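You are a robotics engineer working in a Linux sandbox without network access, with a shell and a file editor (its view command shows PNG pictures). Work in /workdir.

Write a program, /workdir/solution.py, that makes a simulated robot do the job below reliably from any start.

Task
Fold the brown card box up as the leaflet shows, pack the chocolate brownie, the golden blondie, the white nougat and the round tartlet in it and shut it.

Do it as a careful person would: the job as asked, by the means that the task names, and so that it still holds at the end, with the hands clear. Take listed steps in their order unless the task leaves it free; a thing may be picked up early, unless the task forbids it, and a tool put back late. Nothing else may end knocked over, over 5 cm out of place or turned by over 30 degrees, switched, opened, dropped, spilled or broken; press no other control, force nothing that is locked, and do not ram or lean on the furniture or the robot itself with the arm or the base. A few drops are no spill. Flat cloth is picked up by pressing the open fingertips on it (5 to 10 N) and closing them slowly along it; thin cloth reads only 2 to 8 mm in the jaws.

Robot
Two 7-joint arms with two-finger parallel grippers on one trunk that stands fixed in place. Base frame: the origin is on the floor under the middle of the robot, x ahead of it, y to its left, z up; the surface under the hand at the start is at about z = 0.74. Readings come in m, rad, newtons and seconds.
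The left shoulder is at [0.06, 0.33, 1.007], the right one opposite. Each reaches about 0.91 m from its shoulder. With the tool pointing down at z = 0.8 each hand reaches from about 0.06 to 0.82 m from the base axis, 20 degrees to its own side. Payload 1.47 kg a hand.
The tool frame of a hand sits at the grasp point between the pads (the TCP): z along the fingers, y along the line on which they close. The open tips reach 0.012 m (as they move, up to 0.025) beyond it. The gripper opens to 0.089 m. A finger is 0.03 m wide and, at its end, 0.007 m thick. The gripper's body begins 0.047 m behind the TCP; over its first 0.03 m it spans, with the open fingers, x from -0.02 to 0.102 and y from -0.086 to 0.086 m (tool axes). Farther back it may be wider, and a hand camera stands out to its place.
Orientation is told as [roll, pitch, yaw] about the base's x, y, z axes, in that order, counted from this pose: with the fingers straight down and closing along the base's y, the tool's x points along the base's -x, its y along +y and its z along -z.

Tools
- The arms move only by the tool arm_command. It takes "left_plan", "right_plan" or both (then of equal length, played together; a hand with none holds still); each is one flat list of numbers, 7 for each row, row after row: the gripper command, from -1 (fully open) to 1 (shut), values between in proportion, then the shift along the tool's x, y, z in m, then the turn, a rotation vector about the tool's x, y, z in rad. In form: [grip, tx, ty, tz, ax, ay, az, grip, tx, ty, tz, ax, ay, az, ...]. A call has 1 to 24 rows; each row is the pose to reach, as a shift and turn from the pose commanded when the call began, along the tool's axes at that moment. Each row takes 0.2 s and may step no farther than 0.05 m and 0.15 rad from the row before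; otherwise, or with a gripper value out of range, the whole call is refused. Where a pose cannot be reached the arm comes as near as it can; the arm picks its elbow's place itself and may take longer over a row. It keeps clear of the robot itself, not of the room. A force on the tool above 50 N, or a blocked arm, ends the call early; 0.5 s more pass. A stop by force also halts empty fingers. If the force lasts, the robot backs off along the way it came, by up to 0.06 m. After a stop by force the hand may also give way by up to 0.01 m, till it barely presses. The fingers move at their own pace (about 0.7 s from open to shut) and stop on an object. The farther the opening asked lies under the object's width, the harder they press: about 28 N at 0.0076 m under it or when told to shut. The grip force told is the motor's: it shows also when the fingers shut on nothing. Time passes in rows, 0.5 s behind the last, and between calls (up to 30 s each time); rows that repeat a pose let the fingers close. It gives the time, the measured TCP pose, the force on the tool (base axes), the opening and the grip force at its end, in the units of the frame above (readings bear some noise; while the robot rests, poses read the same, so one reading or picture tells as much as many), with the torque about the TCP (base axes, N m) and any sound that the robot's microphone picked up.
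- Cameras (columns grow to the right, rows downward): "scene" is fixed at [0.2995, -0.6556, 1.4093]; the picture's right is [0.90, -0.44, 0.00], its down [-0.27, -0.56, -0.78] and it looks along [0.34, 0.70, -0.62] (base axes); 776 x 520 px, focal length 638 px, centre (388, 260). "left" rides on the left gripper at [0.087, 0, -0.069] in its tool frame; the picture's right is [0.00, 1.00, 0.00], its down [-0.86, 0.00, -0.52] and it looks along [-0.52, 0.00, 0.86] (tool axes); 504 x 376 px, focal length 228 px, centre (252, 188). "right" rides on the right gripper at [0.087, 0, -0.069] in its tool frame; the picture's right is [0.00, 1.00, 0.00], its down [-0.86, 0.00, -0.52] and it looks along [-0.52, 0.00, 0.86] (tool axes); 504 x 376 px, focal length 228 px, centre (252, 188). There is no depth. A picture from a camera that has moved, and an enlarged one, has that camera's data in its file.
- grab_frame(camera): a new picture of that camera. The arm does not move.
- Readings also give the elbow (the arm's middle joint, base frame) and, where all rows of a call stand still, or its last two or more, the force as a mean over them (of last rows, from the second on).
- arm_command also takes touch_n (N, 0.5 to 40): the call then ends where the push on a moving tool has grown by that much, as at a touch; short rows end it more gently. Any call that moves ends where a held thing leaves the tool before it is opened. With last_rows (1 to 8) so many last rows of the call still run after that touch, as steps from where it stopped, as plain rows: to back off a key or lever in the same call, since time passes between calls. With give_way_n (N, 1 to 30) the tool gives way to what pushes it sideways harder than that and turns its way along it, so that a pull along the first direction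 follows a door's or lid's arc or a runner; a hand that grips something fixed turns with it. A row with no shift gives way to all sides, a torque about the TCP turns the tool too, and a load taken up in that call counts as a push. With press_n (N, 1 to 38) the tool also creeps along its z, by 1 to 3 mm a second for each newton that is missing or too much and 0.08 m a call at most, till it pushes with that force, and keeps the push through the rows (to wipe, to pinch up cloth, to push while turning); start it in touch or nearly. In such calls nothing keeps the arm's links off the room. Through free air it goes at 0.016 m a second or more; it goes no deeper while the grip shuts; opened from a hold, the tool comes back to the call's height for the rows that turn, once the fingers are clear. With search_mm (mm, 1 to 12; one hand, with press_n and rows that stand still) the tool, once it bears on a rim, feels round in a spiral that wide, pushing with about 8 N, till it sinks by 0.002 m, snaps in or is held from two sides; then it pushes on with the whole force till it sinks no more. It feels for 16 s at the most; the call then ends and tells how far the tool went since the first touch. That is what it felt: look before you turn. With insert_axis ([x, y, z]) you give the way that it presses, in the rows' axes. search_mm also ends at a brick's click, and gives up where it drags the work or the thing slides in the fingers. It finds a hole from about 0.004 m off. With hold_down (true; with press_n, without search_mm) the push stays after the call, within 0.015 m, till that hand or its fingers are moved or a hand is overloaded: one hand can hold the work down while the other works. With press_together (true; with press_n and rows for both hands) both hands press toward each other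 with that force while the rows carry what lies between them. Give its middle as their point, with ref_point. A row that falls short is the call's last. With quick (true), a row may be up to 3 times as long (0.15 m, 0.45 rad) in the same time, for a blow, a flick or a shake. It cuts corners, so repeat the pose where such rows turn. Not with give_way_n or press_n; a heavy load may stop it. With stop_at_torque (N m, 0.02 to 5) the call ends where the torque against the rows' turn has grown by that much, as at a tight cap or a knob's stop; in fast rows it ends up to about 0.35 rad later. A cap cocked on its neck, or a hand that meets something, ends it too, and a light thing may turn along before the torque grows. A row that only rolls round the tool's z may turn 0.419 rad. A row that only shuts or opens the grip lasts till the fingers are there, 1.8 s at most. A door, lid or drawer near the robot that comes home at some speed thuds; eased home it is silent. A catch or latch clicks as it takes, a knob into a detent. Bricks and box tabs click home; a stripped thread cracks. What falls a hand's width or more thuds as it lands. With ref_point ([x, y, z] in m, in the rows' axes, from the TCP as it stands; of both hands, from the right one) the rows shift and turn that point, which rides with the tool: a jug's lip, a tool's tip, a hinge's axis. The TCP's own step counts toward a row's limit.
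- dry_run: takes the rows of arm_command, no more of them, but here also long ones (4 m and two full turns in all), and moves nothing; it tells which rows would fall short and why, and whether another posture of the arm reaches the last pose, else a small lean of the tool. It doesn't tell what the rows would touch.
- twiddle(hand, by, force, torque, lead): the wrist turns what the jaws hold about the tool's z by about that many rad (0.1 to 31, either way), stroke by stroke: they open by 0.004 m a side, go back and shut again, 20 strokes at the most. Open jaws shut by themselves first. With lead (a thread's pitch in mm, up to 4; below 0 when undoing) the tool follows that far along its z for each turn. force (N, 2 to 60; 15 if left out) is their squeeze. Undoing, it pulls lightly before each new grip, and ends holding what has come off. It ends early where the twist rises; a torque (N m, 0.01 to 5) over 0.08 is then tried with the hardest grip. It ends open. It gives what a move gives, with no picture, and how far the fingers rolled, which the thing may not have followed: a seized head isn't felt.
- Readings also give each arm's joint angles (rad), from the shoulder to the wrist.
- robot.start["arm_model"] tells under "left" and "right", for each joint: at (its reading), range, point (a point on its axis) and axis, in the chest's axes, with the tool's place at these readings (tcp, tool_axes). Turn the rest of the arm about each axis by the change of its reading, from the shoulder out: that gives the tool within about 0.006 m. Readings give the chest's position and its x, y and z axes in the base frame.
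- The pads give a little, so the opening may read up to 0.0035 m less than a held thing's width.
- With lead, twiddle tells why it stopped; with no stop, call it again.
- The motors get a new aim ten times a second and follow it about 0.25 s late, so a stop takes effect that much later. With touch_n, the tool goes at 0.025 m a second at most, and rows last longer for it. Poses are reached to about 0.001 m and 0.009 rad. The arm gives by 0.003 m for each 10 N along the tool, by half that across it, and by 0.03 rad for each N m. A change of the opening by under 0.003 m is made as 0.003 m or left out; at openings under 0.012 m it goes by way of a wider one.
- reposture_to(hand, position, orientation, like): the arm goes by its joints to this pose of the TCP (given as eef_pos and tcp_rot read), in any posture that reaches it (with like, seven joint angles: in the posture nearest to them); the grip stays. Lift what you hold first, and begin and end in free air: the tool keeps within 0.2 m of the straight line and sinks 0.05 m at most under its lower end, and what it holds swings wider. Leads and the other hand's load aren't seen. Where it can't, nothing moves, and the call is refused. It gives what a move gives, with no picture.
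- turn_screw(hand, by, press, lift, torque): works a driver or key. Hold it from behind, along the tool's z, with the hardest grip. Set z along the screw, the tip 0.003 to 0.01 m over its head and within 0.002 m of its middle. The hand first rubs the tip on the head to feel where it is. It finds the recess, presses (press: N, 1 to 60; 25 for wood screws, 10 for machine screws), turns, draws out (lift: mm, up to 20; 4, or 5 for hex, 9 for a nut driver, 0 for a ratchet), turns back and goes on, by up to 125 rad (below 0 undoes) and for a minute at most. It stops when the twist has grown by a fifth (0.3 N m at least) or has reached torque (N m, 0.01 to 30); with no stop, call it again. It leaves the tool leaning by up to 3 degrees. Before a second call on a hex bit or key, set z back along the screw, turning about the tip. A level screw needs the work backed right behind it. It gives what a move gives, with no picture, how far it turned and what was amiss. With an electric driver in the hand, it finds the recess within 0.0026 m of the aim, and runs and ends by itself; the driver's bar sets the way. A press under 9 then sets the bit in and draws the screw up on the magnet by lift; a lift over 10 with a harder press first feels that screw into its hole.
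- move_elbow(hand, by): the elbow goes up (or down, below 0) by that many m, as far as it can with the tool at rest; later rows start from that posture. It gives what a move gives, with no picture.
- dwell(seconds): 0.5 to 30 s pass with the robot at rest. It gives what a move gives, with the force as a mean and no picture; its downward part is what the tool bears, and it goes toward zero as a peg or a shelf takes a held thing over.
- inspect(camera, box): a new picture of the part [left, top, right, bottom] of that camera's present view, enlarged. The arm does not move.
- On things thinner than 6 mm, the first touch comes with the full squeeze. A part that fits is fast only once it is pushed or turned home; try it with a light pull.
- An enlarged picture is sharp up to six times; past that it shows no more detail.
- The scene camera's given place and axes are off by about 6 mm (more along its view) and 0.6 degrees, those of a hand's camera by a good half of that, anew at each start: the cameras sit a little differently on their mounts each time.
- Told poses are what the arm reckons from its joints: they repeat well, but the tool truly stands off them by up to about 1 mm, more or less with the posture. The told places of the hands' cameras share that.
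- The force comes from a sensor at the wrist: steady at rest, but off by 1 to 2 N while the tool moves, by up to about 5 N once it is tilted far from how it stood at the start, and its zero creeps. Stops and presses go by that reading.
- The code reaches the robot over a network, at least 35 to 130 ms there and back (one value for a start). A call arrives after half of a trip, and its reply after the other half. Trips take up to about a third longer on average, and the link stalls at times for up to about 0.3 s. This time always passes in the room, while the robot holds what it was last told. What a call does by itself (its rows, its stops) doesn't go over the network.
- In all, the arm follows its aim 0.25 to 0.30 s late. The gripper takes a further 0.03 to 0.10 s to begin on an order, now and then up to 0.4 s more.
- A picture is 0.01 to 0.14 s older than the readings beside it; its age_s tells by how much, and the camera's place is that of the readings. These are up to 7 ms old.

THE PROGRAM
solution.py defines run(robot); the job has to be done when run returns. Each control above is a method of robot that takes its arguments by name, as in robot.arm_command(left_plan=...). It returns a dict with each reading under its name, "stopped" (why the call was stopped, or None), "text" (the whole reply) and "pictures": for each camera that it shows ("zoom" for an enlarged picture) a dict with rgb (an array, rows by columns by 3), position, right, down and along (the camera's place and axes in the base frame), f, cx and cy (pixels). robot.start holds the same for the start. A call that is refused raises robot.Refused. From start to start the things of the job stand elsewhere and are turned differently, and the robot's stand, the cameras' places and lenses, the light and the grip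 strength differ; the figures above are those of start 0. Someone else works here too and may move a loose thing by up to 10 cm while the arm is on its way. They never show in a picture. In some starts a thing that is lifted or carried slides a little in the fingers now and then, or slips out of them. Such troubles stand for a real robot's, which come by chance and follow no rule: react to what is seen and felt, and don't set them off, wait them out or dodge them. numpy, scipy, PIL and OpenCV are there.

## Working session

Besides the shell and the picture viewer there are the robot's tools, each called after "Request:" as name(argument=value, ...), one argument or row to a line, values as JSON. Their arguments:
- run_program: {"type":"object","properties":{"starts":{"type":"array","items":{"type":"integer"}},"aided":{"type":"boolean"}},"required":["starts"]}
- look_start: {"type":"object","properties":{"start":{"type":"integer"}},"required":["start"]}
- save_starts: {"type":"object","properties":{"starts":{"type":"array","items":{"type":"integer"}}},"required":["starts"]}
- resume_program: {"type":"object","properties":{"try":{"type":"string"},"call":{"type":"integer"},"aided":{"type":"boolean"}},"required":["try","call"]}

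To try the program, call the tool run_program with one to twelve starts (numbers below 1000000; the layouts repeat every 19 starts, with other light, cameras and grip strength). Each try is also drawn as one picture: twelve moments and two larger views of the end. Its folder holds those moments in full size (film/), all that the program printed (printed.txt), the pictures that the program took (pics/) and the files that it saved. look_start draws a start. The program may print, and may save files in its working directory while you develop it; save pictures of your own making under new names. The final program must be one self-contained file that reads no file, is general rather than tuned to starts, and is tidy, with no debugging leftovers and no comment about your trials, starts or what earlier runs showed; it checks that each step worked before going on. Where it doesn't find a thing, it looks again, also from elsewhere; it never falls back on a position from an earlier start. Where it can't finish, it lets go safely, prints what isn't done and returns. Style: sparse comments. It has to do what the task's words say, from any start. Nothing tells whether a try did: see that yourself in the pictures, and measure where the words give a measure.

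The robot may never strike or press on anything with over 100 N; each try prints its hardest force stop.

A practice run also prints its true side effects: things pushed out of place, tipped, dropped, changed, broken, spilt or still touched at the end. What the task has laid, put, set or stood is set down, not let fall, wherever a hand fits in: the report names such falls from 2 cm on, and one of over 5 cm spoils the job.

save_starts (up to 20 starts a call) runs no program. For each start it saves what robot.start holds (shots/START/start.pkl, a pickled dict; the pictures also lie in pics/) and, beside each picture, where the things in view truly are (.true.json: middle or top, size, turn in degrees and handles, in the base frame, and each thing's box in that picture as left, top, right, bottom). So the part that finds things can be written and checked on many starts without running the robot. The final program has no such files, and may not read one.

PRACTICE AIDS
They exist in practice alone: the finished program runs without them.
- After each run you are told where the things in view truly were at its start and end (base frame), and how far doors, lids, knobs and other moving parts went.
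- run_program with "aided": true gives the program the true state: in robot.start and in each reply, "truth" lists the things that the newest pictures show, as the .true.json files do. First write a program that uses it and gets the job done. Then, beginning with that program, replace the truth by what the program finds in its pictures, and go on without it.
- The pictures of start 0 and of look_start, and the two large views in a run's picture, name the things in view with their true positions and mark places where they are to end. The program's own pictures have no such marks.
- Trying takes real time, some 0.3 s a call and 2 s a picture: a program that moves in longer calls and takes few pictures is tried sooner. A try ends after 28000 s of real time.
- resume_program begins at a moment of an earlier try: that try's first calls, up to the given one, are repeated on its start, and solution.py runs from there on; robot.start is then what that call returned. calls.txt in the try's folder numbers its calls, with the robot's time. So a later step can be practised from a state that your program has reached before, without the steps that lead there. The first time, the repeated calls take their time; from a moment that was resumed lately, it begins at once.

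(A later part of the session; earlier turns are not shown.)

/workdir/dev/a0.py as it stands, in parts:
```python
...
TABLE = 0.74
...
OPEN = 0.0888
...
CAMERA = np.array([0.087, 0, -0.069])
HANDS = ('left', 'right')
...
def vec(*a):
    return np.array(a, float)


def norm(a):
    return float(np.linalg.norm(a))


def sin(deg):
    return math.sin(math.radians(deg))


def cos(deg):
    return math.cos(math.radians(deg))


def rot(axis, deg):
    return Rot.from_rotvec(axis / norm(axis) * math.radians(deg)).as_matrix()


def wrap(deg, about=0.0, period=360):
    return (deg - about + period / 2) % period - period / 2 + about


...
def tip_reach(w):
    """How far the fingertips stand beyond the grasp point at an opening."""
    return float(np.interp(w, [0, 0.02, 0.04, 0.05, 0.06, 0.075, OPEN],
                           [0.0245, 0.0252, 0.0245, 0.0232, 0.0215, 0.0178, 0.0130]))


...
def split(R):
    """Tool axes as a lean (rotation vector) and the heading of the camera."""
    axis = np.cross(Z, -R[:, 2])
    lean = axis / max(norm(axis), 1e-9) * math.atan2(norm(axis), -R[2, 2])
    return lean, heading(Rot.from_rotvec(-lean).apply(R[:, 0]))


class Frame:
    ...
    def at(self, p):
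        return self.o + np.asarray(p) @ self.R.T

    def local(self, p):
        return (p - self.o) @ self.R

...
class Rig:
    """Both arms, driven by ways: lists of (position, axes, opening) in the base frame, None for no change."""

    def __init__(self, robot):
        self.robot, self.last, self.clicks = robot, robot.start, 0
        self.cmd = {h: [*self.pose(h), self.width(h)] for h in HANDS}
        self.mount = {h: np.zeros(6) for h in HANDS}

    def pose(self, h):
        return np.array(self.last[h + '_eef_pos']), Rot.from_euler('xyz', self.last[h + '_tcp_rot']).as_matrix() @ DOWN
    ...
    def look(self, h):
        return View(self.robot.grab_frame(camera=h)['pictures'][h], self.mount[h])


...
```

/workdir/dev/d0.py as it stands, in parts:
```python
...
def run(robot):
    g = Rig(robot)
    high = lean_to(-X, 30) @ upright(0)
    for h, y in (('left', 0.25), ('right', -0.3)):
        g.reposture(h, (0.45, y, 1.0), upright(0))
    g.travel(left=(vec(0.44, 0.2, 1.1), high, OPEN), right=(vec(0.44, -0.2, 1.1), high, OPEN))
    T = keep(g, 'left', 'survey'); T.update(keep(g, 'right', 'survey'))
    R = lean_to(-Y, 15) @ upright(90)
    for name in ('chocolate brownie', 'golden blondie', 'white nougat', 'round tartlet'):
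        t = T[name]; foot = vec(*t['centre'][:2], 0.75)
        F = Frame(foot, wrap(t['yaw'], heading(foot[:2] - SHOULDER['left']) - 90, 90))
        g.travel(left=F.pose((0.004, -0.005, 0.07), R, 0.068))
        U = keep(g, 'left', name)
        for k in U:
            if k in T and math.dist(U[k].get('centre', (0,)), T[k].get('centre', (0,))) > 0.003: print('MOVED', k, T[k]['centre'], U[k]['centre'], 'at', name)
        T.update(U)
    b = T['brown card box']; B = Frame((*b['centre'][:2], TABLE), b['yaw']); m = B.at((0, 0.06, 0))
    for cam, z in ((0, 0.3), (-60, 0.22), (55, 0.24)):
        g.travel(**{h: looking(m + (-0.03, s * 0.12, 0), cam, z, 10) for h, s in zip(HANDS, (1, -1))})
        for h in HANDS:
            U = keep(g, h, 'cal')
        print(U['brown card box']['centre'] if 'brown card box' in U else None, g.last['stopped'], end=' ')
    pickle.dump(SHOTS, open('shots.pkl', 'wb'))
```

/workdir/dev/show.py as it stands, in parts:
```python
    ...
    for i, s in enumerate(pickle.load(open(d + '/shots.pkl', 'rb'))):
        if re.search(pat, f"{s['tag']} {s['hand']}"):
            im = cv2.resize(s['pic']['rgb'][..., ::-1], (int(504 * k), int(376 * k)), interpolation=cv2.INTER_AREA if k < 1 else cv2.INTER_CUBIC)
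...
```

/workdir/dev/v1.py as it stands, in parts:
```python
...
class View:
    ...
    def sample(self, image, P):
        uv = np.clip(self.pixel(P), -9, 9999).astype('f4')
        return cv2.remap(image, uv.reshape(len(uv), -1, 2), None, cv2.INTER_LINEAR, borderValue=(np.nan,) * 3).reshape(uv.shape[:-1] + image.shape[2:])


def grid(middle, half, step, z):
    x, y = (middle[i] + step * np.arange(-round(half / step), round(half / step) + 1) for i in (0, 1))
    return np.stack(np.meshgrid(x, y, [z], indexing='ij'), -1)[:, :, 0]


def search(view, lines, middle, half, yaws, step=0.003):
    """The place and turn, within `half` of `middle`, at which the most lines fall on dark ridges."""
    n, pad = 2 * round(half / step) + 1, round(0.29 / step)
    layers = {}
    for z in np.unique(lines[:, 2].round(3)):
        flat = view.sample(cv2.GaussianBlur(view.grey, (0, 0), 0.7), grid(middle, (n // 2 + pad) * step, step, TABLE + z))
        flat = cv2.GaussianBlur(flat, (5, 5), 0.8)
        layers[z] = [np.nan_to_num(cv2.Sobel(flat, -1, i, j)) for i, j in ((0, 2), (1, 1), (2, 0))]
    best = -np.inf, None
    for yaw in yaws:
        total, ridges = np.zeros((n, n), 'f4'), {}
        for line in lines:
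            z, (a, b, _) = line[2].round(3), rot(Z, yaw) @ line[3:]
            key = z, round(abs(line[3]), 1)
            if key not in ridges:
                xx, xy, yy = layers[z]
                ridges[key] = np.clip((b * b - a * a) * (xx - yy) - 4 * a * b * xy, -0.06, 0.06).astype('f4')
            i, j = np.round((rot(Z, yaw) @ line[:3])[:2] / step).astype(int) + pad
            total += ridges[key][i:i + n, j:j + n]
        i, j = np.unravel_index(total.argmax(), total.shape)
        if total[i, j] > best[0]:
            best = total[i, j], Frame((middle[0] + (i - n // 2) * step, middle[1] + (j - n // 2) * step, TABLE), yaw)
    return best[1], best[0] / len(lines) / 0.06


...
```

View /workdir/view/o.png

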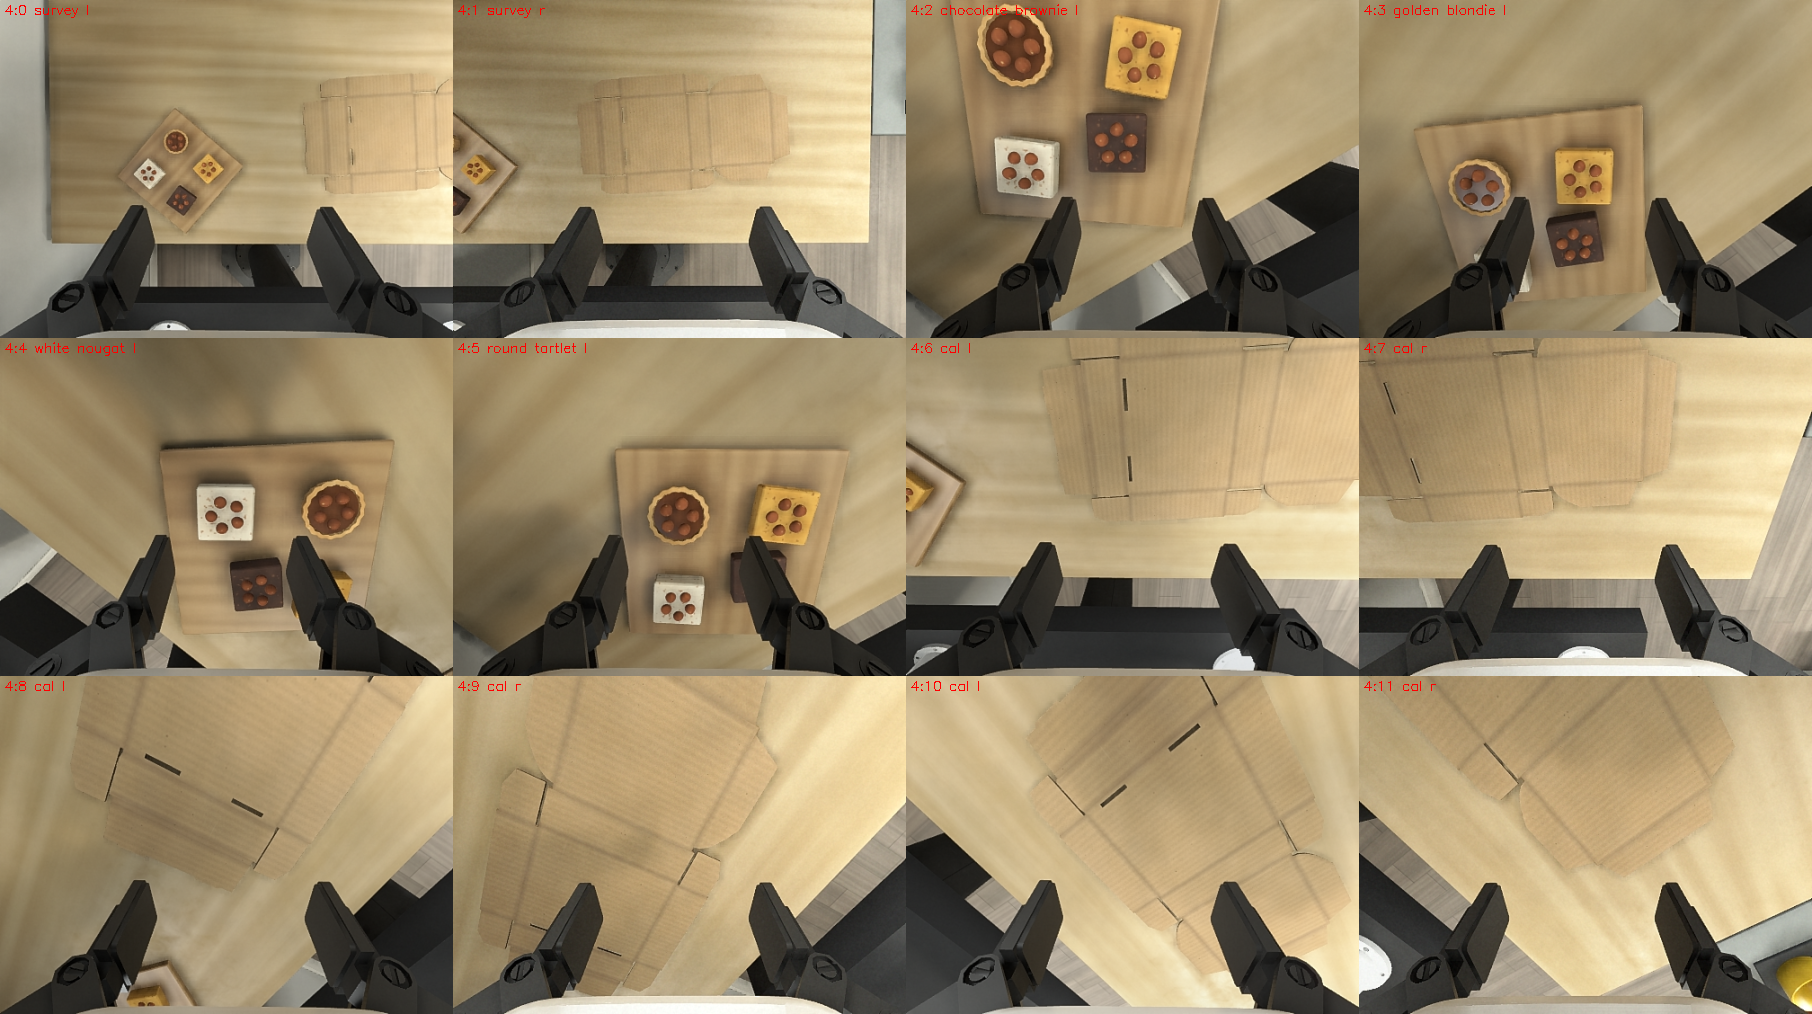

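```bash
cd /workdir; cat > dev/data.py <<'E'
import pickle, glob, json, time, sys, os, re
import numpy as np
np.set_printoptions(precision=2, suppress=True, linewidth=200)
def load(*parts): 
    return ''.join(open(f'/workdir/dev/{p}.py').read() for p in parts)
def shots(pattern, runs='*'):
    for d in sorted(glob.glob(f'/workdir/runs/{runs}/shots.pkl')):
        for i, s in enumerate(pickle.load(open(d, 'rb'))):
            if re.search(pattern, f"{s['tag']} {s['hand']}"):
                s['T'] = {t['name'].replace('brown card box ', ''): t for t in s['truth']}; s['id'] = d.split('/')[-2].replace('_start', '/') + f':{i}'; s['run'] = d
                yield s
def starts(h):
    for s in range(19):
        r = pickle.load(open(f'/workdir/shots/{s}/start.pkl', 'rb'))
        yield dict(id=f's{s}', pic=r['pictures'][h], T={t['name']: t for t in json.load(open(f'/workdir/shots/{s}/pics/000_{h}.true.json'))['things']})
N = ['chocolate brownie', 'golden blondie', 'white nougat', 'round tartlet']
E
cat > /tmp/t.py <<'E'
sys_path='/workdir/dev'
import sys; sys.path.insert(0,sys_path)
from data import *
exec(load('a0','v1'))
edges=[0,.005,.008,.016,.0185,.0215,.0255,.030,.036,.042]
for n in N:
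    P=[]
    for s in list(shots('survey left'))+list(starts('left')):
        if n not in s['T']: continue
        v=View(s['pic']); c=s['T'][n]['centre']; G=grid(c,.045,.001,.77); I=np.log(v.sample(v.rgb.astype('f4'),G)+10)
        r=np.linalg.norm(G[...,:2]-c[:2],axis=2)
        p=np.array([np.nanmean(I[(r>=a)&(r<b)],0) for a,b in zip(edges,edges[1:])]); P.append(p-p[-1])
    P=np.array(P); print(n,len(P)); print(np.nanmedian(P,0).T); print(' sd',np.nanstd(P,0).mean(1))
for s in list(shots('survey right'))+list(starts('right')):
    c=np.log(s['pic']['rgb'].astype('f4')+10); w=c[...,0]-c[...,2]
    print(s['id'],'table %.2f'%np.median(w[100:200]),'finger %.2f'%np.median(w[260:270,125:135]),'floor %.2f'%np.median(w[280:300,200:300]),'top %.2f'%np.percentile(w[5:30,200:300],10),end=' | ')
E
python3 /tmp/t.py 2>&1 | grep -v Warn
```

```text
  p=np.array([np.nanmean(I[(r>=a)&(r<b)],0) for a,b in zip(edges,edges[1:])]); P.append(p-p[-1])
chocolate brownie 23
[[-0.6  -0.45 -0.34 -0.48 -0.49 -0.4  -0.29 -0.13  0.  ]
 [-0.69 -0.62 -0.52 -0.59 -0.58 -0.44 -0.3  -0.14  0.  ]
 [-0.53 -0.52 -0.46 -0.46 -0.44 -0.33 -0.23 -0.12  0.  ]]
 sd [0.16 0.11 0.11 0.17 0.19 0.17 0.11 0.04 0.  ]
golden blondie 23
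[[ 0.14  0.09  0.09  0.18  0.23  0.17  0.09 -0.01  0.  ]
 [ 0.05 -0.05 -0.05  0.08  0.18  0.13  0.08 -0.02  0.  ]
 [-0.21 -0.29 -0.31 -0.18 -0.08 -0.05 -0.07 -0.07  0.  ]]
 sd [0.12 0.07 0.11 0.07 0.06 0.06 0.08 0.05 0.  ]
white nougat 23
[[ 0.22  0.13  0.11  0.24  0.27  0.22  0.07 -0.01  0.  ]
 [ 0.32  0.15  0.12  0.32  0.4   0.33  0.15  0.01  0.  ]
 [ 0.5   0.25  0.25  0.49  0.58  0.47  0.25  0.04  0.  ]]
 sd [0.27 0.23 0.18 0.19 0.2  0.15 0.08 0.06 0.  ]
round tartlet 23
[[-0.44 -0.38 -0.28 -0.24 -0.11 -0.03 -0.01 -0.06  0.  ]
 [-0.71 -0.66 -0.57 -0.44 -0.24 -0.1  -0.05 -0.06  0.  ]
 [-0.83 -0.77 -0.65 -0.55 -0.37 -0.19 -0.09 -0.07  0.  ]]
 sd [0.12 0.08 0.07 0.16 0.08 0.09 0.06 0.04 0.  ]
047/1:1 table 0.46 finger 0.14 floor 0.21 top 0.42 | 047/2:1 table 0.34 finger 0.20 floor 0.12 top 0.33 | 047/3:1 table 0.41 finger 0.09 floor 0.22 top 0.37 | 047/4:1 table 0.41 finger 0.05 floor 0.17 top 0.40 | s0 table 0.42 finger 0.24 floor 0.50 top 0.11 | s1 table 0.48 finger 0.16 floor 0.45 top 0.21 | s2 table 0.33 finger 0.29 floor 0.37 top 0.03 | s3 table 0.43 finger 0.09 floor 0.18 top 0.36 | s4 table 0.44 finger 0.08 floor 0.45 top 0.33 | s5 table 0.37 finger 0.13 floor 0.39 top 0.07 | s6 table 0.50 finger 0.25 floor 0.47 top 0.23 | s7 table 0.56 finger 0.24 floor 0.32 top 0.57 | s8 table 0.48 finger 0.15 floor 0.38 top 0.15 | s9 table 0.45 finger 0.17 floor 0.15 top 0.47 | s10 table 0.32 finger 0.02 floor 0.35 top 0.11 | s11 table 0.46 finger 0.17 floor 0.18 top 0.47 | s12 table 0.43 finger 0.23 floor 0.54 top 0.12 | s13 table 0.42 finger 0.24 floor 0.20 top 0.44 | s14 table 0.32 finger 0.04 floor 0.31 top 0.29 | s15 table 0.45 finger 0.19 floor 0.18 top 0.18 | s16 table 0.53 finger 0.22 floor 0.34 top 0.53 | s17 table 0.36 finger 0.06 floor 0.45 top 0.11 | s18 table 0.54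 finger 0.19 floor 0.50 top 0.46 | 
```

```bash
cd /workdir; cat > /tmp/t.py <<'E'
import sys; sys.path.insert(0,'/workdir/dev')
from data import *
exec(load('a0','v1'))
rows=[]
for n in N:
    row=[]
    for s in list(shots('survey left'))+list(shots(n)):
        v=View(s['pic']); t=s['T'][n]; F=Frame((*t['centre'][:2],0.77),t['yaw']); G=F.at(grid((0,0),.04,.0004,0)); I=np.nan_to_num(v.sample(v.rgb.astype('f4'),G)).astype('u1')[...,::-1].copy()
        cv2.circle(I,(100,100),1,(0,255,0),-1)
        for a in (40,160):
            for b in (40,100,160): cv2.circle(I,(a,b),1,(0,255,0),-1); cv2.circle(I,(b,a),1,(0,255,0),-1)
        row.append(I)
    rows.append(np.hstack(row))
cv2.imwrite('view/o.png',np.vstack(rows))
E
python3 /tmp/t.py 2>&1 | grep -v Warn
```

```text
(no output)
```

View /workdir/view/o.png

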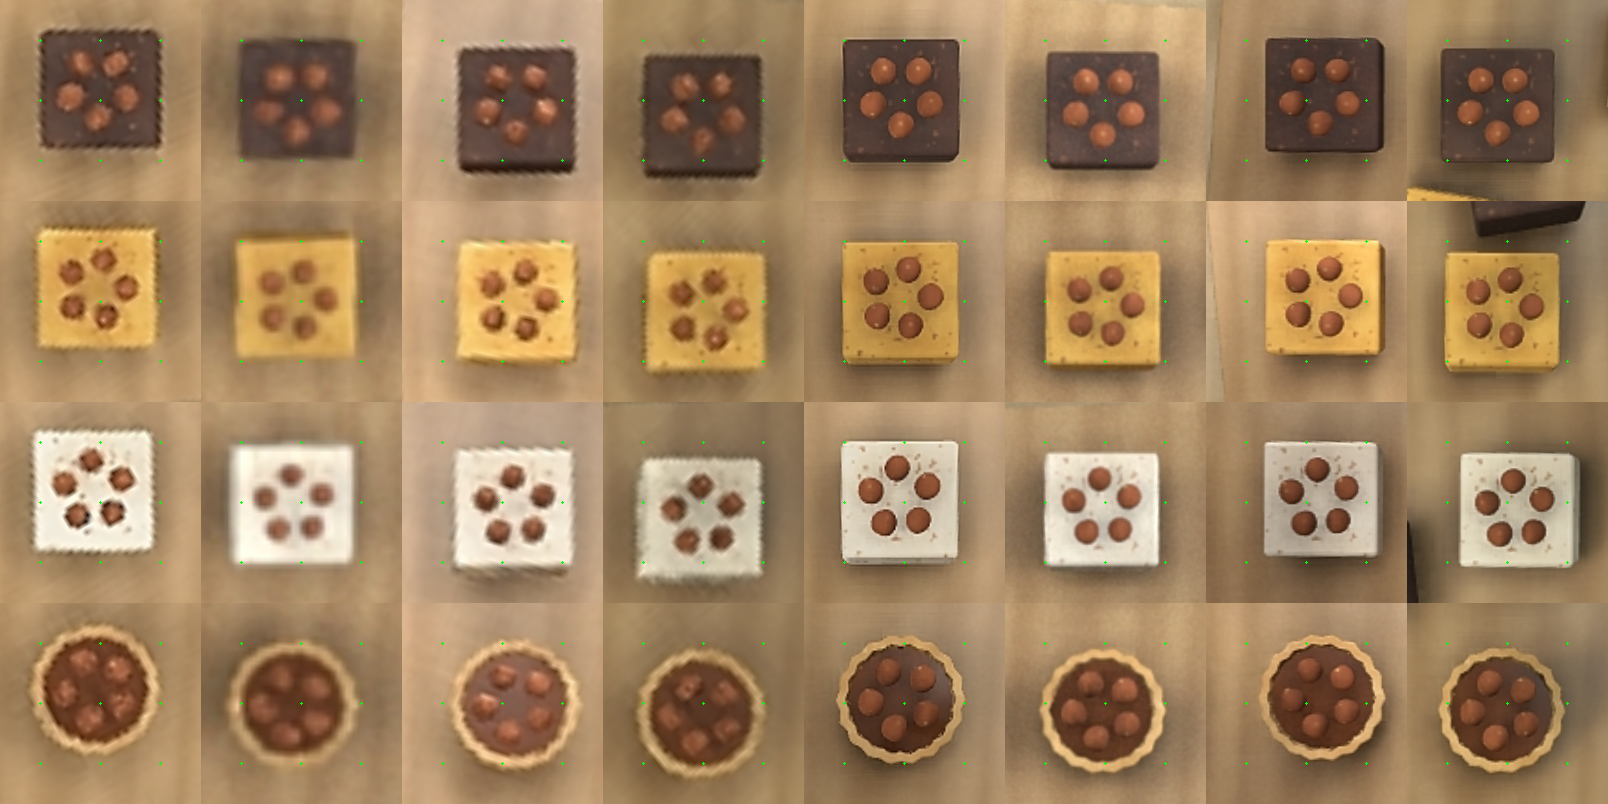

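```bash
cd /workdir; cat > dev/a1.py <<'E'


# The blank, in the frame of its base: x to the right, y toward the lid.

HALF_X, HALF_Y, EAR_Y, WALL, RIM, CARD = 0.0865, 0.0765, 0.0732, 0.045, 0.0068, 0.003
INNER, LID, LID_X, FLAP = 0.0455, 0.1433, 0.0822, 0.037
MIDDLE = vec(0, 0.06, 0)
TOE = vec(0, -HALF_Y - CARD / 2, 0)
OUTLINE = np.array([(s * x, y, 0) for s in (-1, 1)
                    for x, y in ((0.08, -0.176), (0.132, -0.131), (0.132, 0.126), (0.12, 0.24), (0.065, 0.302))])

# name: parent, middle of the crease, way out from it, length, half width
PANELS = {'front': (None, (0, -HALF_Y), -Y, WALL, 0.083),
          'rim': ('front', (0, -HALF_Y - WALL), -Y, RIM, 0.083),
          'inner': ('rim', (0, -HALF_Y - WALL - RIM), -Y, INNER, 0.08),
          'back': (None, (0, HALF_Y), Y, WALL, 0.083),
          'lid': ('back', (0, HALF_Y + WALL), Y, LID, LID_X),
          'tuck': ('lid', (0, HALF_Y + WALL + LID), Y, FLAP, 0.076),
          **{('side', s): (None, (s * HALF_X, 0), s * X, WALL, 0.074) for s in (-1, 1)},
          **{('wing', s): ('lid', (s * LID_X, 0.2), s * X, FLAP, 0.055) for s in (-1, 1)},
          **{('ear', s, e): (('side', s), (s * (HALF_X + WALL / 2), e * EAR_Y), e * Y, 0.055, 0.02)
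             for s in (-1, 1) for e in (-1, 1)}}


def unfold(folds):
    """Each panel's crease middle, way out, way along the crease and inward normal."""
    moved, out = {None: (np.eye(3), np.zeros(3))}, {}
    for name, (parent, middle, way, _, _) in PANELS.items():
        (R, t), hinge, axis = moved[parent], vec(*middle, CARD / 2), np.cross(way, Z)
        S = R @ rot(axis, folds.get(name, 0))
        moved[name] = S, R @ hinge + t - S @ hinge
        out[name] = R @ hinge + t, S @ way, S @ axis, S @ Z
    return out


def strokes(middle, along, half):
    n = max(1, round(half / 0.009))
    return [np.r_[middle + along * half * u, along] for u in (2 * np.arange(n) + 1) / n - 1]


def dark_lines(folds):
    """Short strokes (place, direction) along the creases that still lie flat."""
    out = []
    for name, (hinge, way, along, normal) in unfold(folds).items():
        if not folds.get(name) and normal[2] > 0.99 and name not in ('rim', 'inner'):
            line = strokes(hinge + normal * CARD / 2, along, PANELS[name][4] - 0.003)
            out += [s for s in line if name != 'front' or not 0.022 < abs(s[0]) < 0.068]
    return np.array(out)
E
cat > dev/a2.py <<'E'


# Seeing

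class View:
    def __init__(self, picture, mount=np.zeros(6), opening=None):
        self.f, self.middle = picture['f'], vec(picture['cx'], picture['cy']) - 0.5
        self.told = np.array(picture['position']), np.column_stack([picture[k] for k in ('right', 'down', 'along')])
        self.remount(mount)
        self.colour = np.log(np.asarray(picture['rgb'], 'f4') + 10)
        if opening is not None:
            self.colour[self.fingers(opening)] = np.nan
        self.grey = self.colour.mean(2)

    def remount(self, mount):
        p, R = self.told
        self.p, self.R = p + R @ mount[:3], R @ Rot.from_rotvec(mount[3:]).as_matrix()

    def fingers(self, w):
        mask, axes = np.zeros(self.colour.shape[:2], 'u1'), np.array([(0, 1, 0), (-0.857, 0, -0.515), (-0.515, 0, 0.857)])
        for s in (-1, 1):
            corners = [(x, s * (w / 2 + y), tip_reach(w) + z) for x in (-0.02, 0.02)
                       for y, z in ((-0.004, 0.003), (0.011, 0.003), (0.026, -0.046), (-0.004, -0.075), (0.06, -0.075))]
            q = (corners - CAMERA) @ axes.T
            cv2.fillConvexPoly(mask, cv2.convexHull((q[:, :2] / q[:, 2:] * self.f + self.middle).astype('i4')), 1)
        mask[-25:] = 1
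        return mask > 0

    def pixel(self, P):
        q = (P - self.p) @ self.R
        return q[..., :2] / np.maximum(q[..., 2:], 1e-3) * self.f + self.middle

    def ray(self, uv):
        return np.concatenate([(uv - self.middle) / self.f, np.ones_like(uv[..., :1])], -1) @ self.R.T

    def sample(self, image, P):
        """The image's values at points of the room; NaN where it does not show them."""
        uv = np.clip(self.pixel(P), -9, 9999).astype('f4')
        values = cv2.remap(image, uv.reshape(len(uv), -1, 2), None, cv2.INTER_LINEAR, borderValue=(np.nan,) * 3)
        return values.reshape(uv.shape[:-1] + image.shape[2:])


def grid(middle, half, step, z):
    x, y = (middle[i] + step * np.arange(-round(half / step), round(half / step) + 1) for i in (0, 1))
    return np.stack(np.meshgrid(x, y, [z], indexing='ij'), -1)[:, :, 0]


def blur(image, sigma):
    return cv2.GaussianBlur(image, (2 * math.ceil(2 * sigma) + 1,) * 2, sigma)


def search(view, lines, middle, half, yaws, step=0.003):
    """The place and turn, within `half` of `middle`, at which the most lines fall on dark ridges."""
    n, pad = 2 * round(half / step) + 1, round(0.29 / step)
    layers = {}
    for z in np.unique(lines[:, 2].round(3)):
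        flat = blur(view.sample(blur(view.grey, 0.7), grid(middle, (n // 2 + pad) * step, step, TABLE + z)), 0.8)
        layers[z] = [np.nan_to_num(cv2.Sobel(flat, -1, i, j)) for i, j in ((0, 2), (1, 1), (2, 0))]
    best = -np.inf, None
    for yaw in yaws:
        total, ridges, R = np.zeros((n, n), 'f4'), {}, rot(Z, yaw)
        for line in lines:
            z, (a, b, _) = line[2].round(3), R @ line[3:]
            key = z, round(abs(line[3]), 1)
            if key not in ridges:
                xx, xy, yy = layers[z]
                ridges[key] = np.clip((b * b - a * a) * (xx - yy) - 4 * a * b * xy, -0.06, 0.06).astype('f4')
            i, j = np.round((R @ line[:3])[:2] / step).astype(int) + pad
            total += ridges[key][i:i + n, j:j + n]
        i, j = np.unravel_index(total.argmax(), total.shape)
        if total[i, j] > best[0]:
            best = total[i, j], Frame((middle[0] + (i - n // 2) * step, middle[1] + (j - n // 2) * step, TABLE), yaw)
    return best[1]


def matches(view, B, lines, gate):
    """The lines that have a dark ridge within `gate`, its pixels, and how many lines are in view."""
    P, T = B.at(lines[:, :3]), lines[:, 3:] @ B.R.T
    N = np.cross(T, P - view.p)
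    N /= np.linalg.norm(N, axis=1)[:, None]
    step, flank = 0.0004, 11
    k = round(gate / step)
    u, v = step * np.arange(-k - flank - 4, k + flank + 5), np.linspace(-0.008, 0.008, 17)
    profile = view.sample(view.grey, P[:, None, None] + u[:, None, None] * N[:, None, None] + v[:, None] * T[:, None, None]).mean(2)
    smooth = np.lib.stride_tricks.sliding_window_view(profile, 9, 1) @ np.hanning(11)[1:-1] / 5
    before, at, after = smooth[:, :-2 * flank], smooth[:, flank:-flank], smooth[:, 2 * flank:]
    dark = np.nan_to_num((before + after) / 2 - at)
    i, rows = dark.argmax(1), np.arange(len(lines))
    ok = (i > 0) & (i < 2 * k) & ((np.minimum(before, after) - at)[rows, i] > 0.01)
    return lines[ok], view.pixel(P + N * ((i - k) * step)[:, None])[ok], np.isfinite(at[:, k]).sum()


def misses(view, B, lines, uv):
    N = np.cross(lines[:, 3:] @ B.R.T, view.ray(uv))
    return np.sum((B.at(lines[:, :3]) - view.p) * N, 1) / np.linalg.norm(N, axis=1)


def nudged(B, x):
    return Frame(B.o + (x[0], x[1], 0), B.yaw + 300 * x[2])


def refine(views, B, lines):
    """The frame that lays the lines on their ridges, and the share of those in view that it lays there."""
    for gate in (0.006, 0.004, 0.003):
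        found = [(view, *matches(view, B, lines, gate)) for view in views]
        off = lambda x: np.concatenate([misses(view, nudged(B, x), L, uv) for view, L, uv, _ in found] + [0.2 * x])
        fit = least_squares(off, np.zeros(3), loss='cauchy', f_scale=gate / 4)
        B = nudged(B, fit.x)
    return B, np.sum(np.abs(fit.fun[:-3]) < 0.0013) / max(20, sum(n for *_, n in found))


def fit_mounts(views, B):
    """The blank's frame and how the cameras really sit, from (hand, view) pairs of the flat blank."""
    lines, found = dark_lines({}), []
    for h, view in views:
        C, _ = refine([view], search(view, lines, B.o, 0.021, B.yaw + np.arange(-4, 5)), lines)
        found.append((h, view, *matches(view, C, lines, 0.004)[:2]))

    def mounts(x):
        return dict(zip(HANDS, x[3:].reshape(2, 6)))

    def off(x):
        for h, view, _, _ in found:
            view.remount(mounts(x)[h])
        return np.concatenate([misses(view, nudged(B, x), L, uv) for _, view, L, uv in found]
                              + [x[3:] * np.tile(np.repeat((0.15, 0.1), 3), 2)])

    x = least_squares(off, np.zeros(15)).x
    x = least_squares(off, x, loss='cauchy', f_scale=0.001).x
    off(x)
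    return nudged(B, x), mounts(x), min(np.mean(np.abs(misses(view, nudged(B, x), L, uv)) < 0.0013) for _, view, L, uv in found)
E
sed -i "s/return View(self.robot.grab_frame(camera=h)\['pictures'\]\[h\], self.mount\[h\])/return View(self.robot.grab_frame(camera=h)['pictures'][h], self.mount[h], self.width(h))/" dev/a0.py
cat > /tmp/t.py <<'E'
import sys; sys.path.insert(0,'/workdir/dev')
from data import *
exec(load('a0','a1','a2'))
P=json.load(open('dev/poses.json')); L=dark_lines({}); M={}
for st in (1,2,3,4):
    S=list(shots('.',f'047_start{st}')); T=Frame((*P[st][:2],TABLE),P[st][2])
    err=lambda B:f"{(B.o-T.o)[:2]*1000} {wrap(B.yaw-T.yaw):.2f}"
    v=View(S[1]['pic'],opening=S[1]['w']); t=time.time()
    B=search(v,L,(0.55,-0.15),0.3,np.arange(-180,180,2.)); B,q=refine([v],B,L); print(st,'survey',err(B),'q %.2f'%q,'t %.1f'%(time.time()-t))
    V=[(s['hand'],View(s['pic'],opening=s['w'])) for s in S if s['tag']=='cal']; t=time.time()
    C,m,q=fit_mounts(V,B); print('   cal',err(C),'q %.2f'%q,'t %.1f'%(time.time()-t),[(x[:3]*1000,np.degrees(x[3:])) for x in m.values()]); M[st]=m
    for h,v in V+[('right',View(S[1]['pic'],m['right'],S[1]['w']))]:
        D,q=refine([v],C,L); print('     ',h[0],err(D),'%.2f'%q,end='')
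    print()
pickle.dump(M,open('dev/mounts.pkl','wb'))
ims=[]
for s in S[2],S[7]:
    v=View(s['pic'],opening=s['w']); im=s['pic']['rgb'][...,::-1].copy(); im[np.isnan(v.grey)]//=2; im[np.isnan(v.grey),2]+=100; ims.append(im)
cv2.imwrite('view/o.png',np.hstack(ims))
E
python3 /tmp/t.py 2>&1 | grep -v Warn
```

```text
1 survey [ 2.24 -5.61] -0.18 q 0.95 t 0.7
   cal [-0.46 -0.44] 0.15 q 0.94 t 0.4 [(array([-1.66, -2.29,  0.21]), array([0.17, 0.32, 0.02])), (array([-4.36, -0.04, -0.43]), array([-0.41,  0.15, -0.26]))]
      l [-0.57 -0.5 ] 0.13 0.96      r [-0.45 -0.46] 0.21 0.97      l [-0.22 -0.3 ] 0.41 0.85      r [-0.31 -0.41] 0.08 0.95      l [-0.45 -0.3 ] 0.18 0.94      r [-0.21 -0.72] 0.02 0.97      r [-1.07 -1.91] 0.15 0.95
2 survey [-2.84 -5.75] -0.04 q 0.54 t 0.8
   cal [-0.4   1.14] -0.05 q 0.79 t 0.4 [(array([-1.23,  0.32, -2.02]), array([-0.32, -0.14, -0.43])), (array([-3.18, -1.68, -6.89]), array([-0.26, -0.52, -0.31]))]
      l [-0.45  1.24] 0.06 0.98      r [-0.37  1.51] 0.10 0.98      l [-0.29  0.91] -0.10 0.85      r [-0.26  1.24] 0.02 0.91      l [-0.46  1.07] -0.07 0.93      r [-0.74  1.4 ] 0.21 0.90      r [-1.38  2.94] 0.15 0.93
3 survey [-0.92 -0.53] -0.03 q 0.61 t 0.7
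   cal [-0.14 -0.09] 0.10 q 0.95 t 0.4 [(array([2.7 , 4.09, 0.25]), array([-0.33, -0.01, -0.27])), (array([ 1.22,  1.34, -5.27]), array([ 0.34, -0.03, -0.08]))]
      l [-0.25  0.15] 0.14 1.00      r [-0.07 -0.27] 0.15 0.96      l [-0.66  0.37] 0.14 1.00      r [ 0.07 -0.23] 0.09 0.98      l [0.32 0.11] -0.01 0.96      r [-0.62 -0.27] 0.12 1.00      r [ 0.2  -0.79] 0.09 0.98
4 survey [0.52 3.56] 0.23 q 0.63 t 0.7
   cal [1.32 0.73] 0.02 q 0.91 t 0.4 [(array([-2.87,  0.44, -1.58]), array([-0.27, -0.11, -0.12])), (array([ 0.72,  0.53, -7.43]), array([0.09, 0.25, 0.13]))]
      l [1.32 0.96] -0.04 0.96      r [1.26 0.69] 0.13 0.97      l [0.83 1.11] 0.03 0.95      r [1.58 0.67] 0.08 0.96      l [1.51 0.93] 0.01 0.89      r [0.45 0.73] 0.11 0.97      r [1.07 0.57] 0.13 0.93
```

View /workdir/view/o.png

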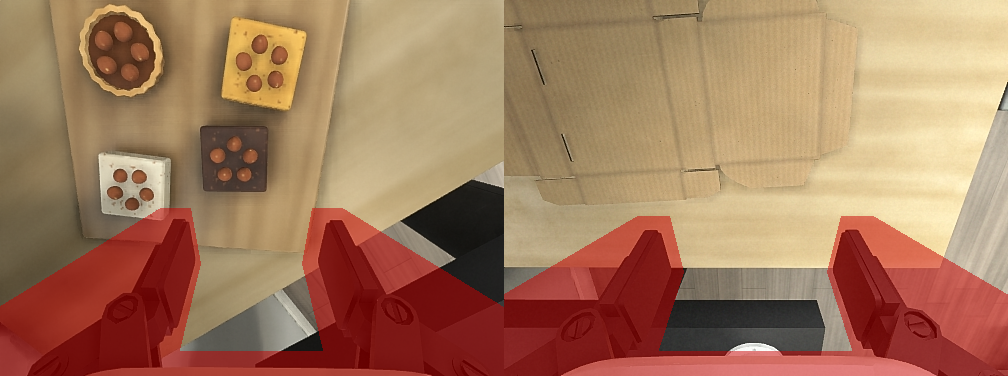

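```bash
cd /workdir; cat > dev/a3.py <<'E'


BOARD, BAKE_TOP = TABLE + 0.01, 0.017
# name: width, round or not, mean log colour of its top against the wood around it
BAKES = {'chocolate brownie': (0.048, False, (-0.47, -0.62, -0.53)),
         'golden blondie': (0.048, False, (0.12, -0.02, -0.3)),
         'white nougat': (0.048, False, (0.18, 0.22, 0.36)),
         'round tartlet': (0.052, True, (-0.38, -0.66, -0.76))}


def outline_score(view, name, frames):
    """How well a bake's outline fits at each of (x, y, z of its foot, yaw)."""
    size, is_round, tint = BAKES[name]
    turns = np.radians(frames[:, 3:] + np.repeat((0, 90, 180, 270), 5) + is_round * np.tile(np.arange(0, 90, 18), 4))
    N = np.stack([np.cos(turns), np.sin(turns), 0 * turns], -1)
    P = frames[:, None, :3] + (N * 0.0215 if is_round else N * size / 2 + np.cross(Z, N) * np.tile(np.linspace(-0.017, 0.017, 5), 4)[:, None])
    P[..., 2] += BAKE_TOP * (is_round | (np.sum(N * (view.p - P), -1) < 0))
    tone = blur(view.colour, 0.6) @ (np.array(tint, 'f4') / (np.array(tint) @ tint)).astype('f4')
    gap = N * max(0.0012, norm(view.p - frames[0, :3]) / view.f)
    step = np.nan_to_num(view.sample(tone, P - gap) - view.sample(tone, P + gap))
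    return np.tanh(2 * step).mean(1)


def fit_bake(view, name, place):
    best = np.r_[place, 0]
    for step, turn in ((0.002, 9), (0.0005, 1.5)):
        span = np.arange(-4, 5)
        turns = [0] if BAKES[name][1] else turn * np.arange(-5, 5)
        frames = best + np.stack(np.meshgrid(step * span, step * span, [0], turns), -1).reshape(-1, 4)
        score = outline_score(view, name, frames)
        best = frames[score.argmax()]
    return score.max(), Frame(best[:3], best[3])


def spot_bake(view, name, middle, half, foot=BOARD):
    """The best fit of a bake among the places of its colour, as (score, frame)."""
    G = grid(middle, half + 0.05, 0.002, foot + BAKE_TOP)
    flat, tint = view.sample(view.colour, G), vec(*BAKES[name][2])
    core, near = blur(flat, 4.5), blur(flat, 1.5)
    off = np.array([core - np.roll(near, (round(19 * cos(a)), round(19 * sin(a))), (0, 1)) - tint for a in range(0, 360, 45)])
    off = np.linalg.norm(off - 0.5 * off.mean(-1, keepdims=True), axis=-1)
    off = np.nan_to_num(np.sort(off, 0)[:5].mean(0), nan=9)[25:-25, 25:-25]
    fits = []
    for _ in range(4):
        i, j = np.unravel_index(off.argmin(), off.shape)
        score, F = fit_bake(view, name, G[i + 25, j + 25] - Z * BAKE_TOP)
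        fits.append((score - off[i, j], F))
        off[max(0, i - 8):i + 9, max(0, j - 8):j + 9] = 9
    return max(fits, key=lambda fit: fit[0])


def free_depth(views):
    """The x of the table's near edge and of the leaflet's foot, where the wood's warm colour ends."""
    G = grid((0.55, -0.1), 0.42, 0.004, TABLE)
    a, b = (view.sample(blur(view.colour[..., 0] - view.colour[..., 2], 1), G) for view in views)
    warm = np.where(np.isnan(a), b, a)
    rows = np.array([np.median(row[np.isfinite(row)]) if np.isfinite(row).any() else np.nan for row in warm])
    i = np.nanargmax((rows[4:] - rows[:-4])[:100]) + 2
    edge = G[i, 0, 0]
    pale = (warm < np.nanmedian(rows[i + 3:i + 60]) - 0.17) & (G[..., 1] < 0.02) & (G[..., 0] > edge + 0.45)
    far = G[pale.sum(1) > 8, 0, 0]
    return edge, far.min() if len(far) else 1.0
E
cat > /tmp/t.py <<'E'
import sys; sys.path.insert(0,'/workdir/dev')
from data import *
exec(load('a0','a1','a2','a3'))
M=pickle.load(open('dev/mounts.pkl','rb'))
for st in (1,2,3,4):
    S=list(shots('.',f'047_start{st}'))
    V=[View(s['pic'],M[st][s['hand']],s['w']) for s in S]
    print(st,free_depth(V[:2]))
    for k,n in enumerate(N):
        t=time.time(); sc,F=spot_bake(V[0],n,(0.55,0.2),0.3); T=S[0]['T'][n]; t=time.time()-t
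        s2,F2=spot_bake(V[2+k],n,F.o,0.11); T2=S[2+k]['T'][n]
        neg=max(spot_bake(V[i],n,(0.55,-0.25),0.2)[0] for i in (1,7,9))
        print('   %s %.2f'%(n[:6],sc),(F.o-T['centre'])[:2]*1000,'%.0f t%.1f'%(wrap(F.yaw-T['yaw'],0,90),t),'| %.2f'%s2,(F2.o-T2['centre'])[:2]*1000,'%.0f'%wrap(F2.yaw-T2['yaw'],0,90),'| neg %.2f'%neg, 'z',np.array([fit_bake(V[2+k],n,F2.o+Z*dz)[0] for dz in (-.01,-.005,0,.005)]))
for s in starts('left'):
    v=View(s['pic'],opening=OPEN); out=[]
    for n in N:
        sc,F=spot_bake(v,n,(0.55,0.2),0.3); e=norm((F.o-s['T'][n]['centre'])[:2])*1000 if n in s['T'] else -1; out.append('%.2f/%.0f'%(sc,e))
    print(s['id'],*out,end=' | ')
E
python3 /tmp/t.py 2>&1 | grep -v Warn
```

```text
1 (np.float64(0.29400000000000004), 1.0)
   chocol 0.95 [-1.   0.5] 0 t0.3 | 0.91 [ 0.  -0.5] 0 | neg -0.15 z [0.78 0.96 0.96 0.74]
   golden 0.50 [-7.5  7.5] -45 t0.1 | 0.52 [ 1.  -2.5] 0 | neg 0.05 z [0.55 0.73 0.61 0.81]
   white  0.38 [31.5 11. ] 4 t0.2 | 0.34 [30. 10.] 2 | neg 0.10 z [0.34 0.35 0.45 0.43]
   round  0.97 [-2.  0.] 27 t0.2 | 0.87 [-0.5 -0.5] 27 | neg -0.27 z [0.47 0.66 0.97 0.98]
2 (np.float64(0.398), 1.0)
   chocol 0.83 [-1.5  1. ] 0 t0.2 | 0.80 [0.  0.5] 0 | neg 0.24 z [0.84 0.92 0.83 0.61]
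   golden 0.65 [-0.5 -3. ] 2 t0.2 | 0.64 [-1.  -1.5] 0 | neg 0.12 z [0.61 0.67 0.7  0.61]
   white  0.98 [-1.  1.] 0 t0.2 | 0.68 [-0.5  1. ] 2 | neg 0.07 z [1.   0.95 0.73 0.69]
   round  0.93 [-1.  1.] -3 t0.2 | 0.94 [0.5 0.5] -3 | neg 0.03 z [0.92 0.98 0.99 0.94]
3 (np.float64(0.29400000000000004), np.float64(0.8340000000000001))
   chocol 0.86 [-2.  -2.5] -2 t0.1 | 0.91 [ 0.  -0.5] -0 | neg -0.14 z [0.81 0.97 0.96 0.67]
   golden 0.54 [ 8.5 -1. ] 4 t0.1 | 0.76 [ 0.  -2.5] -1 | neg 0.10 z [0.66 0.83 0.81 0.72]
   white  0.41 [ -15.  -131.5] 8 t0.1 | 0.14 [-12. -20.] -24 | neg 0.18 z [0.26 0.24 0.23 0.37]
   round  0.77 [-2.  -0.5] -19 t0.1 | 0.95 [-0.5 -0.5] -19 | neg -0.20 z [0.56 0.94 0.99 0.98]
4 (np.float64(0.29800000000000004), 1.0)
   chocol 0.93 [0.  1.5] 0 t0.2 | 0.79 [ 0.5 -0.5] 0 | neg -0.17 z [0.51 0.78 0.82 0.6 ]
   golden 0.54 [12.  8.] -0 t0.1 | 0.49 [-1.  -0.5] -0 | neg 0.10 z [0.57 0.73 0.5  0.71]
   white  0.43 [11.5 21. ] 19 t0.1 | 0.89 [0.5 1. ] -0 | neg 0.29 z [1.   1.   1.   0.62]
   round  0.91 [0.5 1.5] 40 t0.1 | 0.92 [0.5 1. ] 40 | neg -0.28 z [0.56 0.91 0.98 0.97]
s0 0.81/11 0.64/7 0.83/9 0.90/8 | s1 0.95/3 0.53/13 0.42/25 0.95/4 | s2 0.78/6 0.58/3 0.90/4 0.87/4 | s3 0.95/8 0.77/7 0.75/2 0.94/9 | s4 0.88/5 0.59/3 0.54/25 0.95/5 | s5 0.85/1 0.64/2 0.67/7 0.93/1 | s6 0.76/5 0.57/5 0.88/5 0.93/4 | s7 0.86/0 0.50/4 0.97/3 0.92/4 | s8 0.81/2 0.60/2 0.98/1 0.92/2 | s9 0.87/4 0.45/4 0.90/6 0.89/4 | s10 0.60/5 0.60/1 0.81/5 0.88/4 | s11 0.25/123 0.11/369 0.48/24 0.94/3 | s12 0.84/5 0.53/1 0.92/6 0.83/6 | s13 0.80/3 0.50/6 0.84/5 0.90/4 | s14 0.66/2 0.44/2 0.94/0 0.84/1 | s15 0.79/7 0.39/5 0.94/8 0.89/8 | s16 0.83/3 0.60/6 0.90/3 0.96/4 | s17 0.50/11 0.52/21 0.15/140 0.94/8 | s18 0.85/4 0.64/6 0.98/5 0.95/4 | 
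```

```bash
cd /workdir; cat > /tmp/t.py <<'E'
import sys; sys.path.insert(0,'/workdir/dev')
from data import *
exec(load('a0','a1','a2','a3'))
M=pickle.load(open('dev/mounts.pkl','rb')); rows=[]
for k,n in enumerate(N):
    C=[]; row=[]
    for st in (1,2,3,4):
        S=list(shots('.',f'047_start{st}'))
        for s in S[0],S[2+k]:
            v=View(s['pic'],M[st]['left'],s['w']); t=s['T'][n]; F=Frame((*t['centre'][:2],0.767),t['yaw'])
            pts=lambda r:F.at([(a*r,b*r,0) for a in(-1,1) for b in (-1,1)]); ax=lambda r:F.at([(r*cos(a),r*sin(a),0) for a in range(0,360,45)])
            C.append(np.nanmedian(v.sample(v.colour,pts(.018) if k<3 else ax(.019)),0)-np.nanmedian(v.sample(v.colour,ax(.038) if k<3 else ax(.024)),0))
        G=F.at(grid((0,0),.035,.0002,0)); I=np.nan_to_num(v.sample(s['pic']['rgb'].astype('f4'),G)).astype('u1')[...,::-1].copy()
        for a in (55,295):
            for b in (55,175,295): cv2.circle(I,(a,b),1,(0,255,0),-1); cv2.circle(I,(b,a),1,(0,255,0),-1)
        for a in (-.024,.024):
            for b in (-.024,.024):
                p=F.at((a,b,-.017)); q=v.p+(p-v.p)*(v.p[2]-.767)/(v.p[2]-p[2]); u=F.local(q)/.0002+175; cv2.circle(I,(int(u[1]),int(u[0])),2,(0,0,255),-1)
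        row.append(I)
    rows.append(np.hstack(row)); print(n,np.median(C,0),np.std(C,0))
cv2.imwrite('view/o.png',np.vstack(rows[:2]+rows[3:]))
E
python3 /tmp/t.py 2>&1 | grep -v Warn
```

```text
chocolate brownie [-0.59 -0.63 -0.46] [0.05 0.06 0.08]
golden blondie [ 0.29  0.25 -0.06] [0.06 0.07 0.08]
white nougat [0.34 0.49 0.68] [0.07 0.08 0.1 ]
round tartlet [-0.67 -0.9  -0.88] [0.12 0.12 0.15]
```

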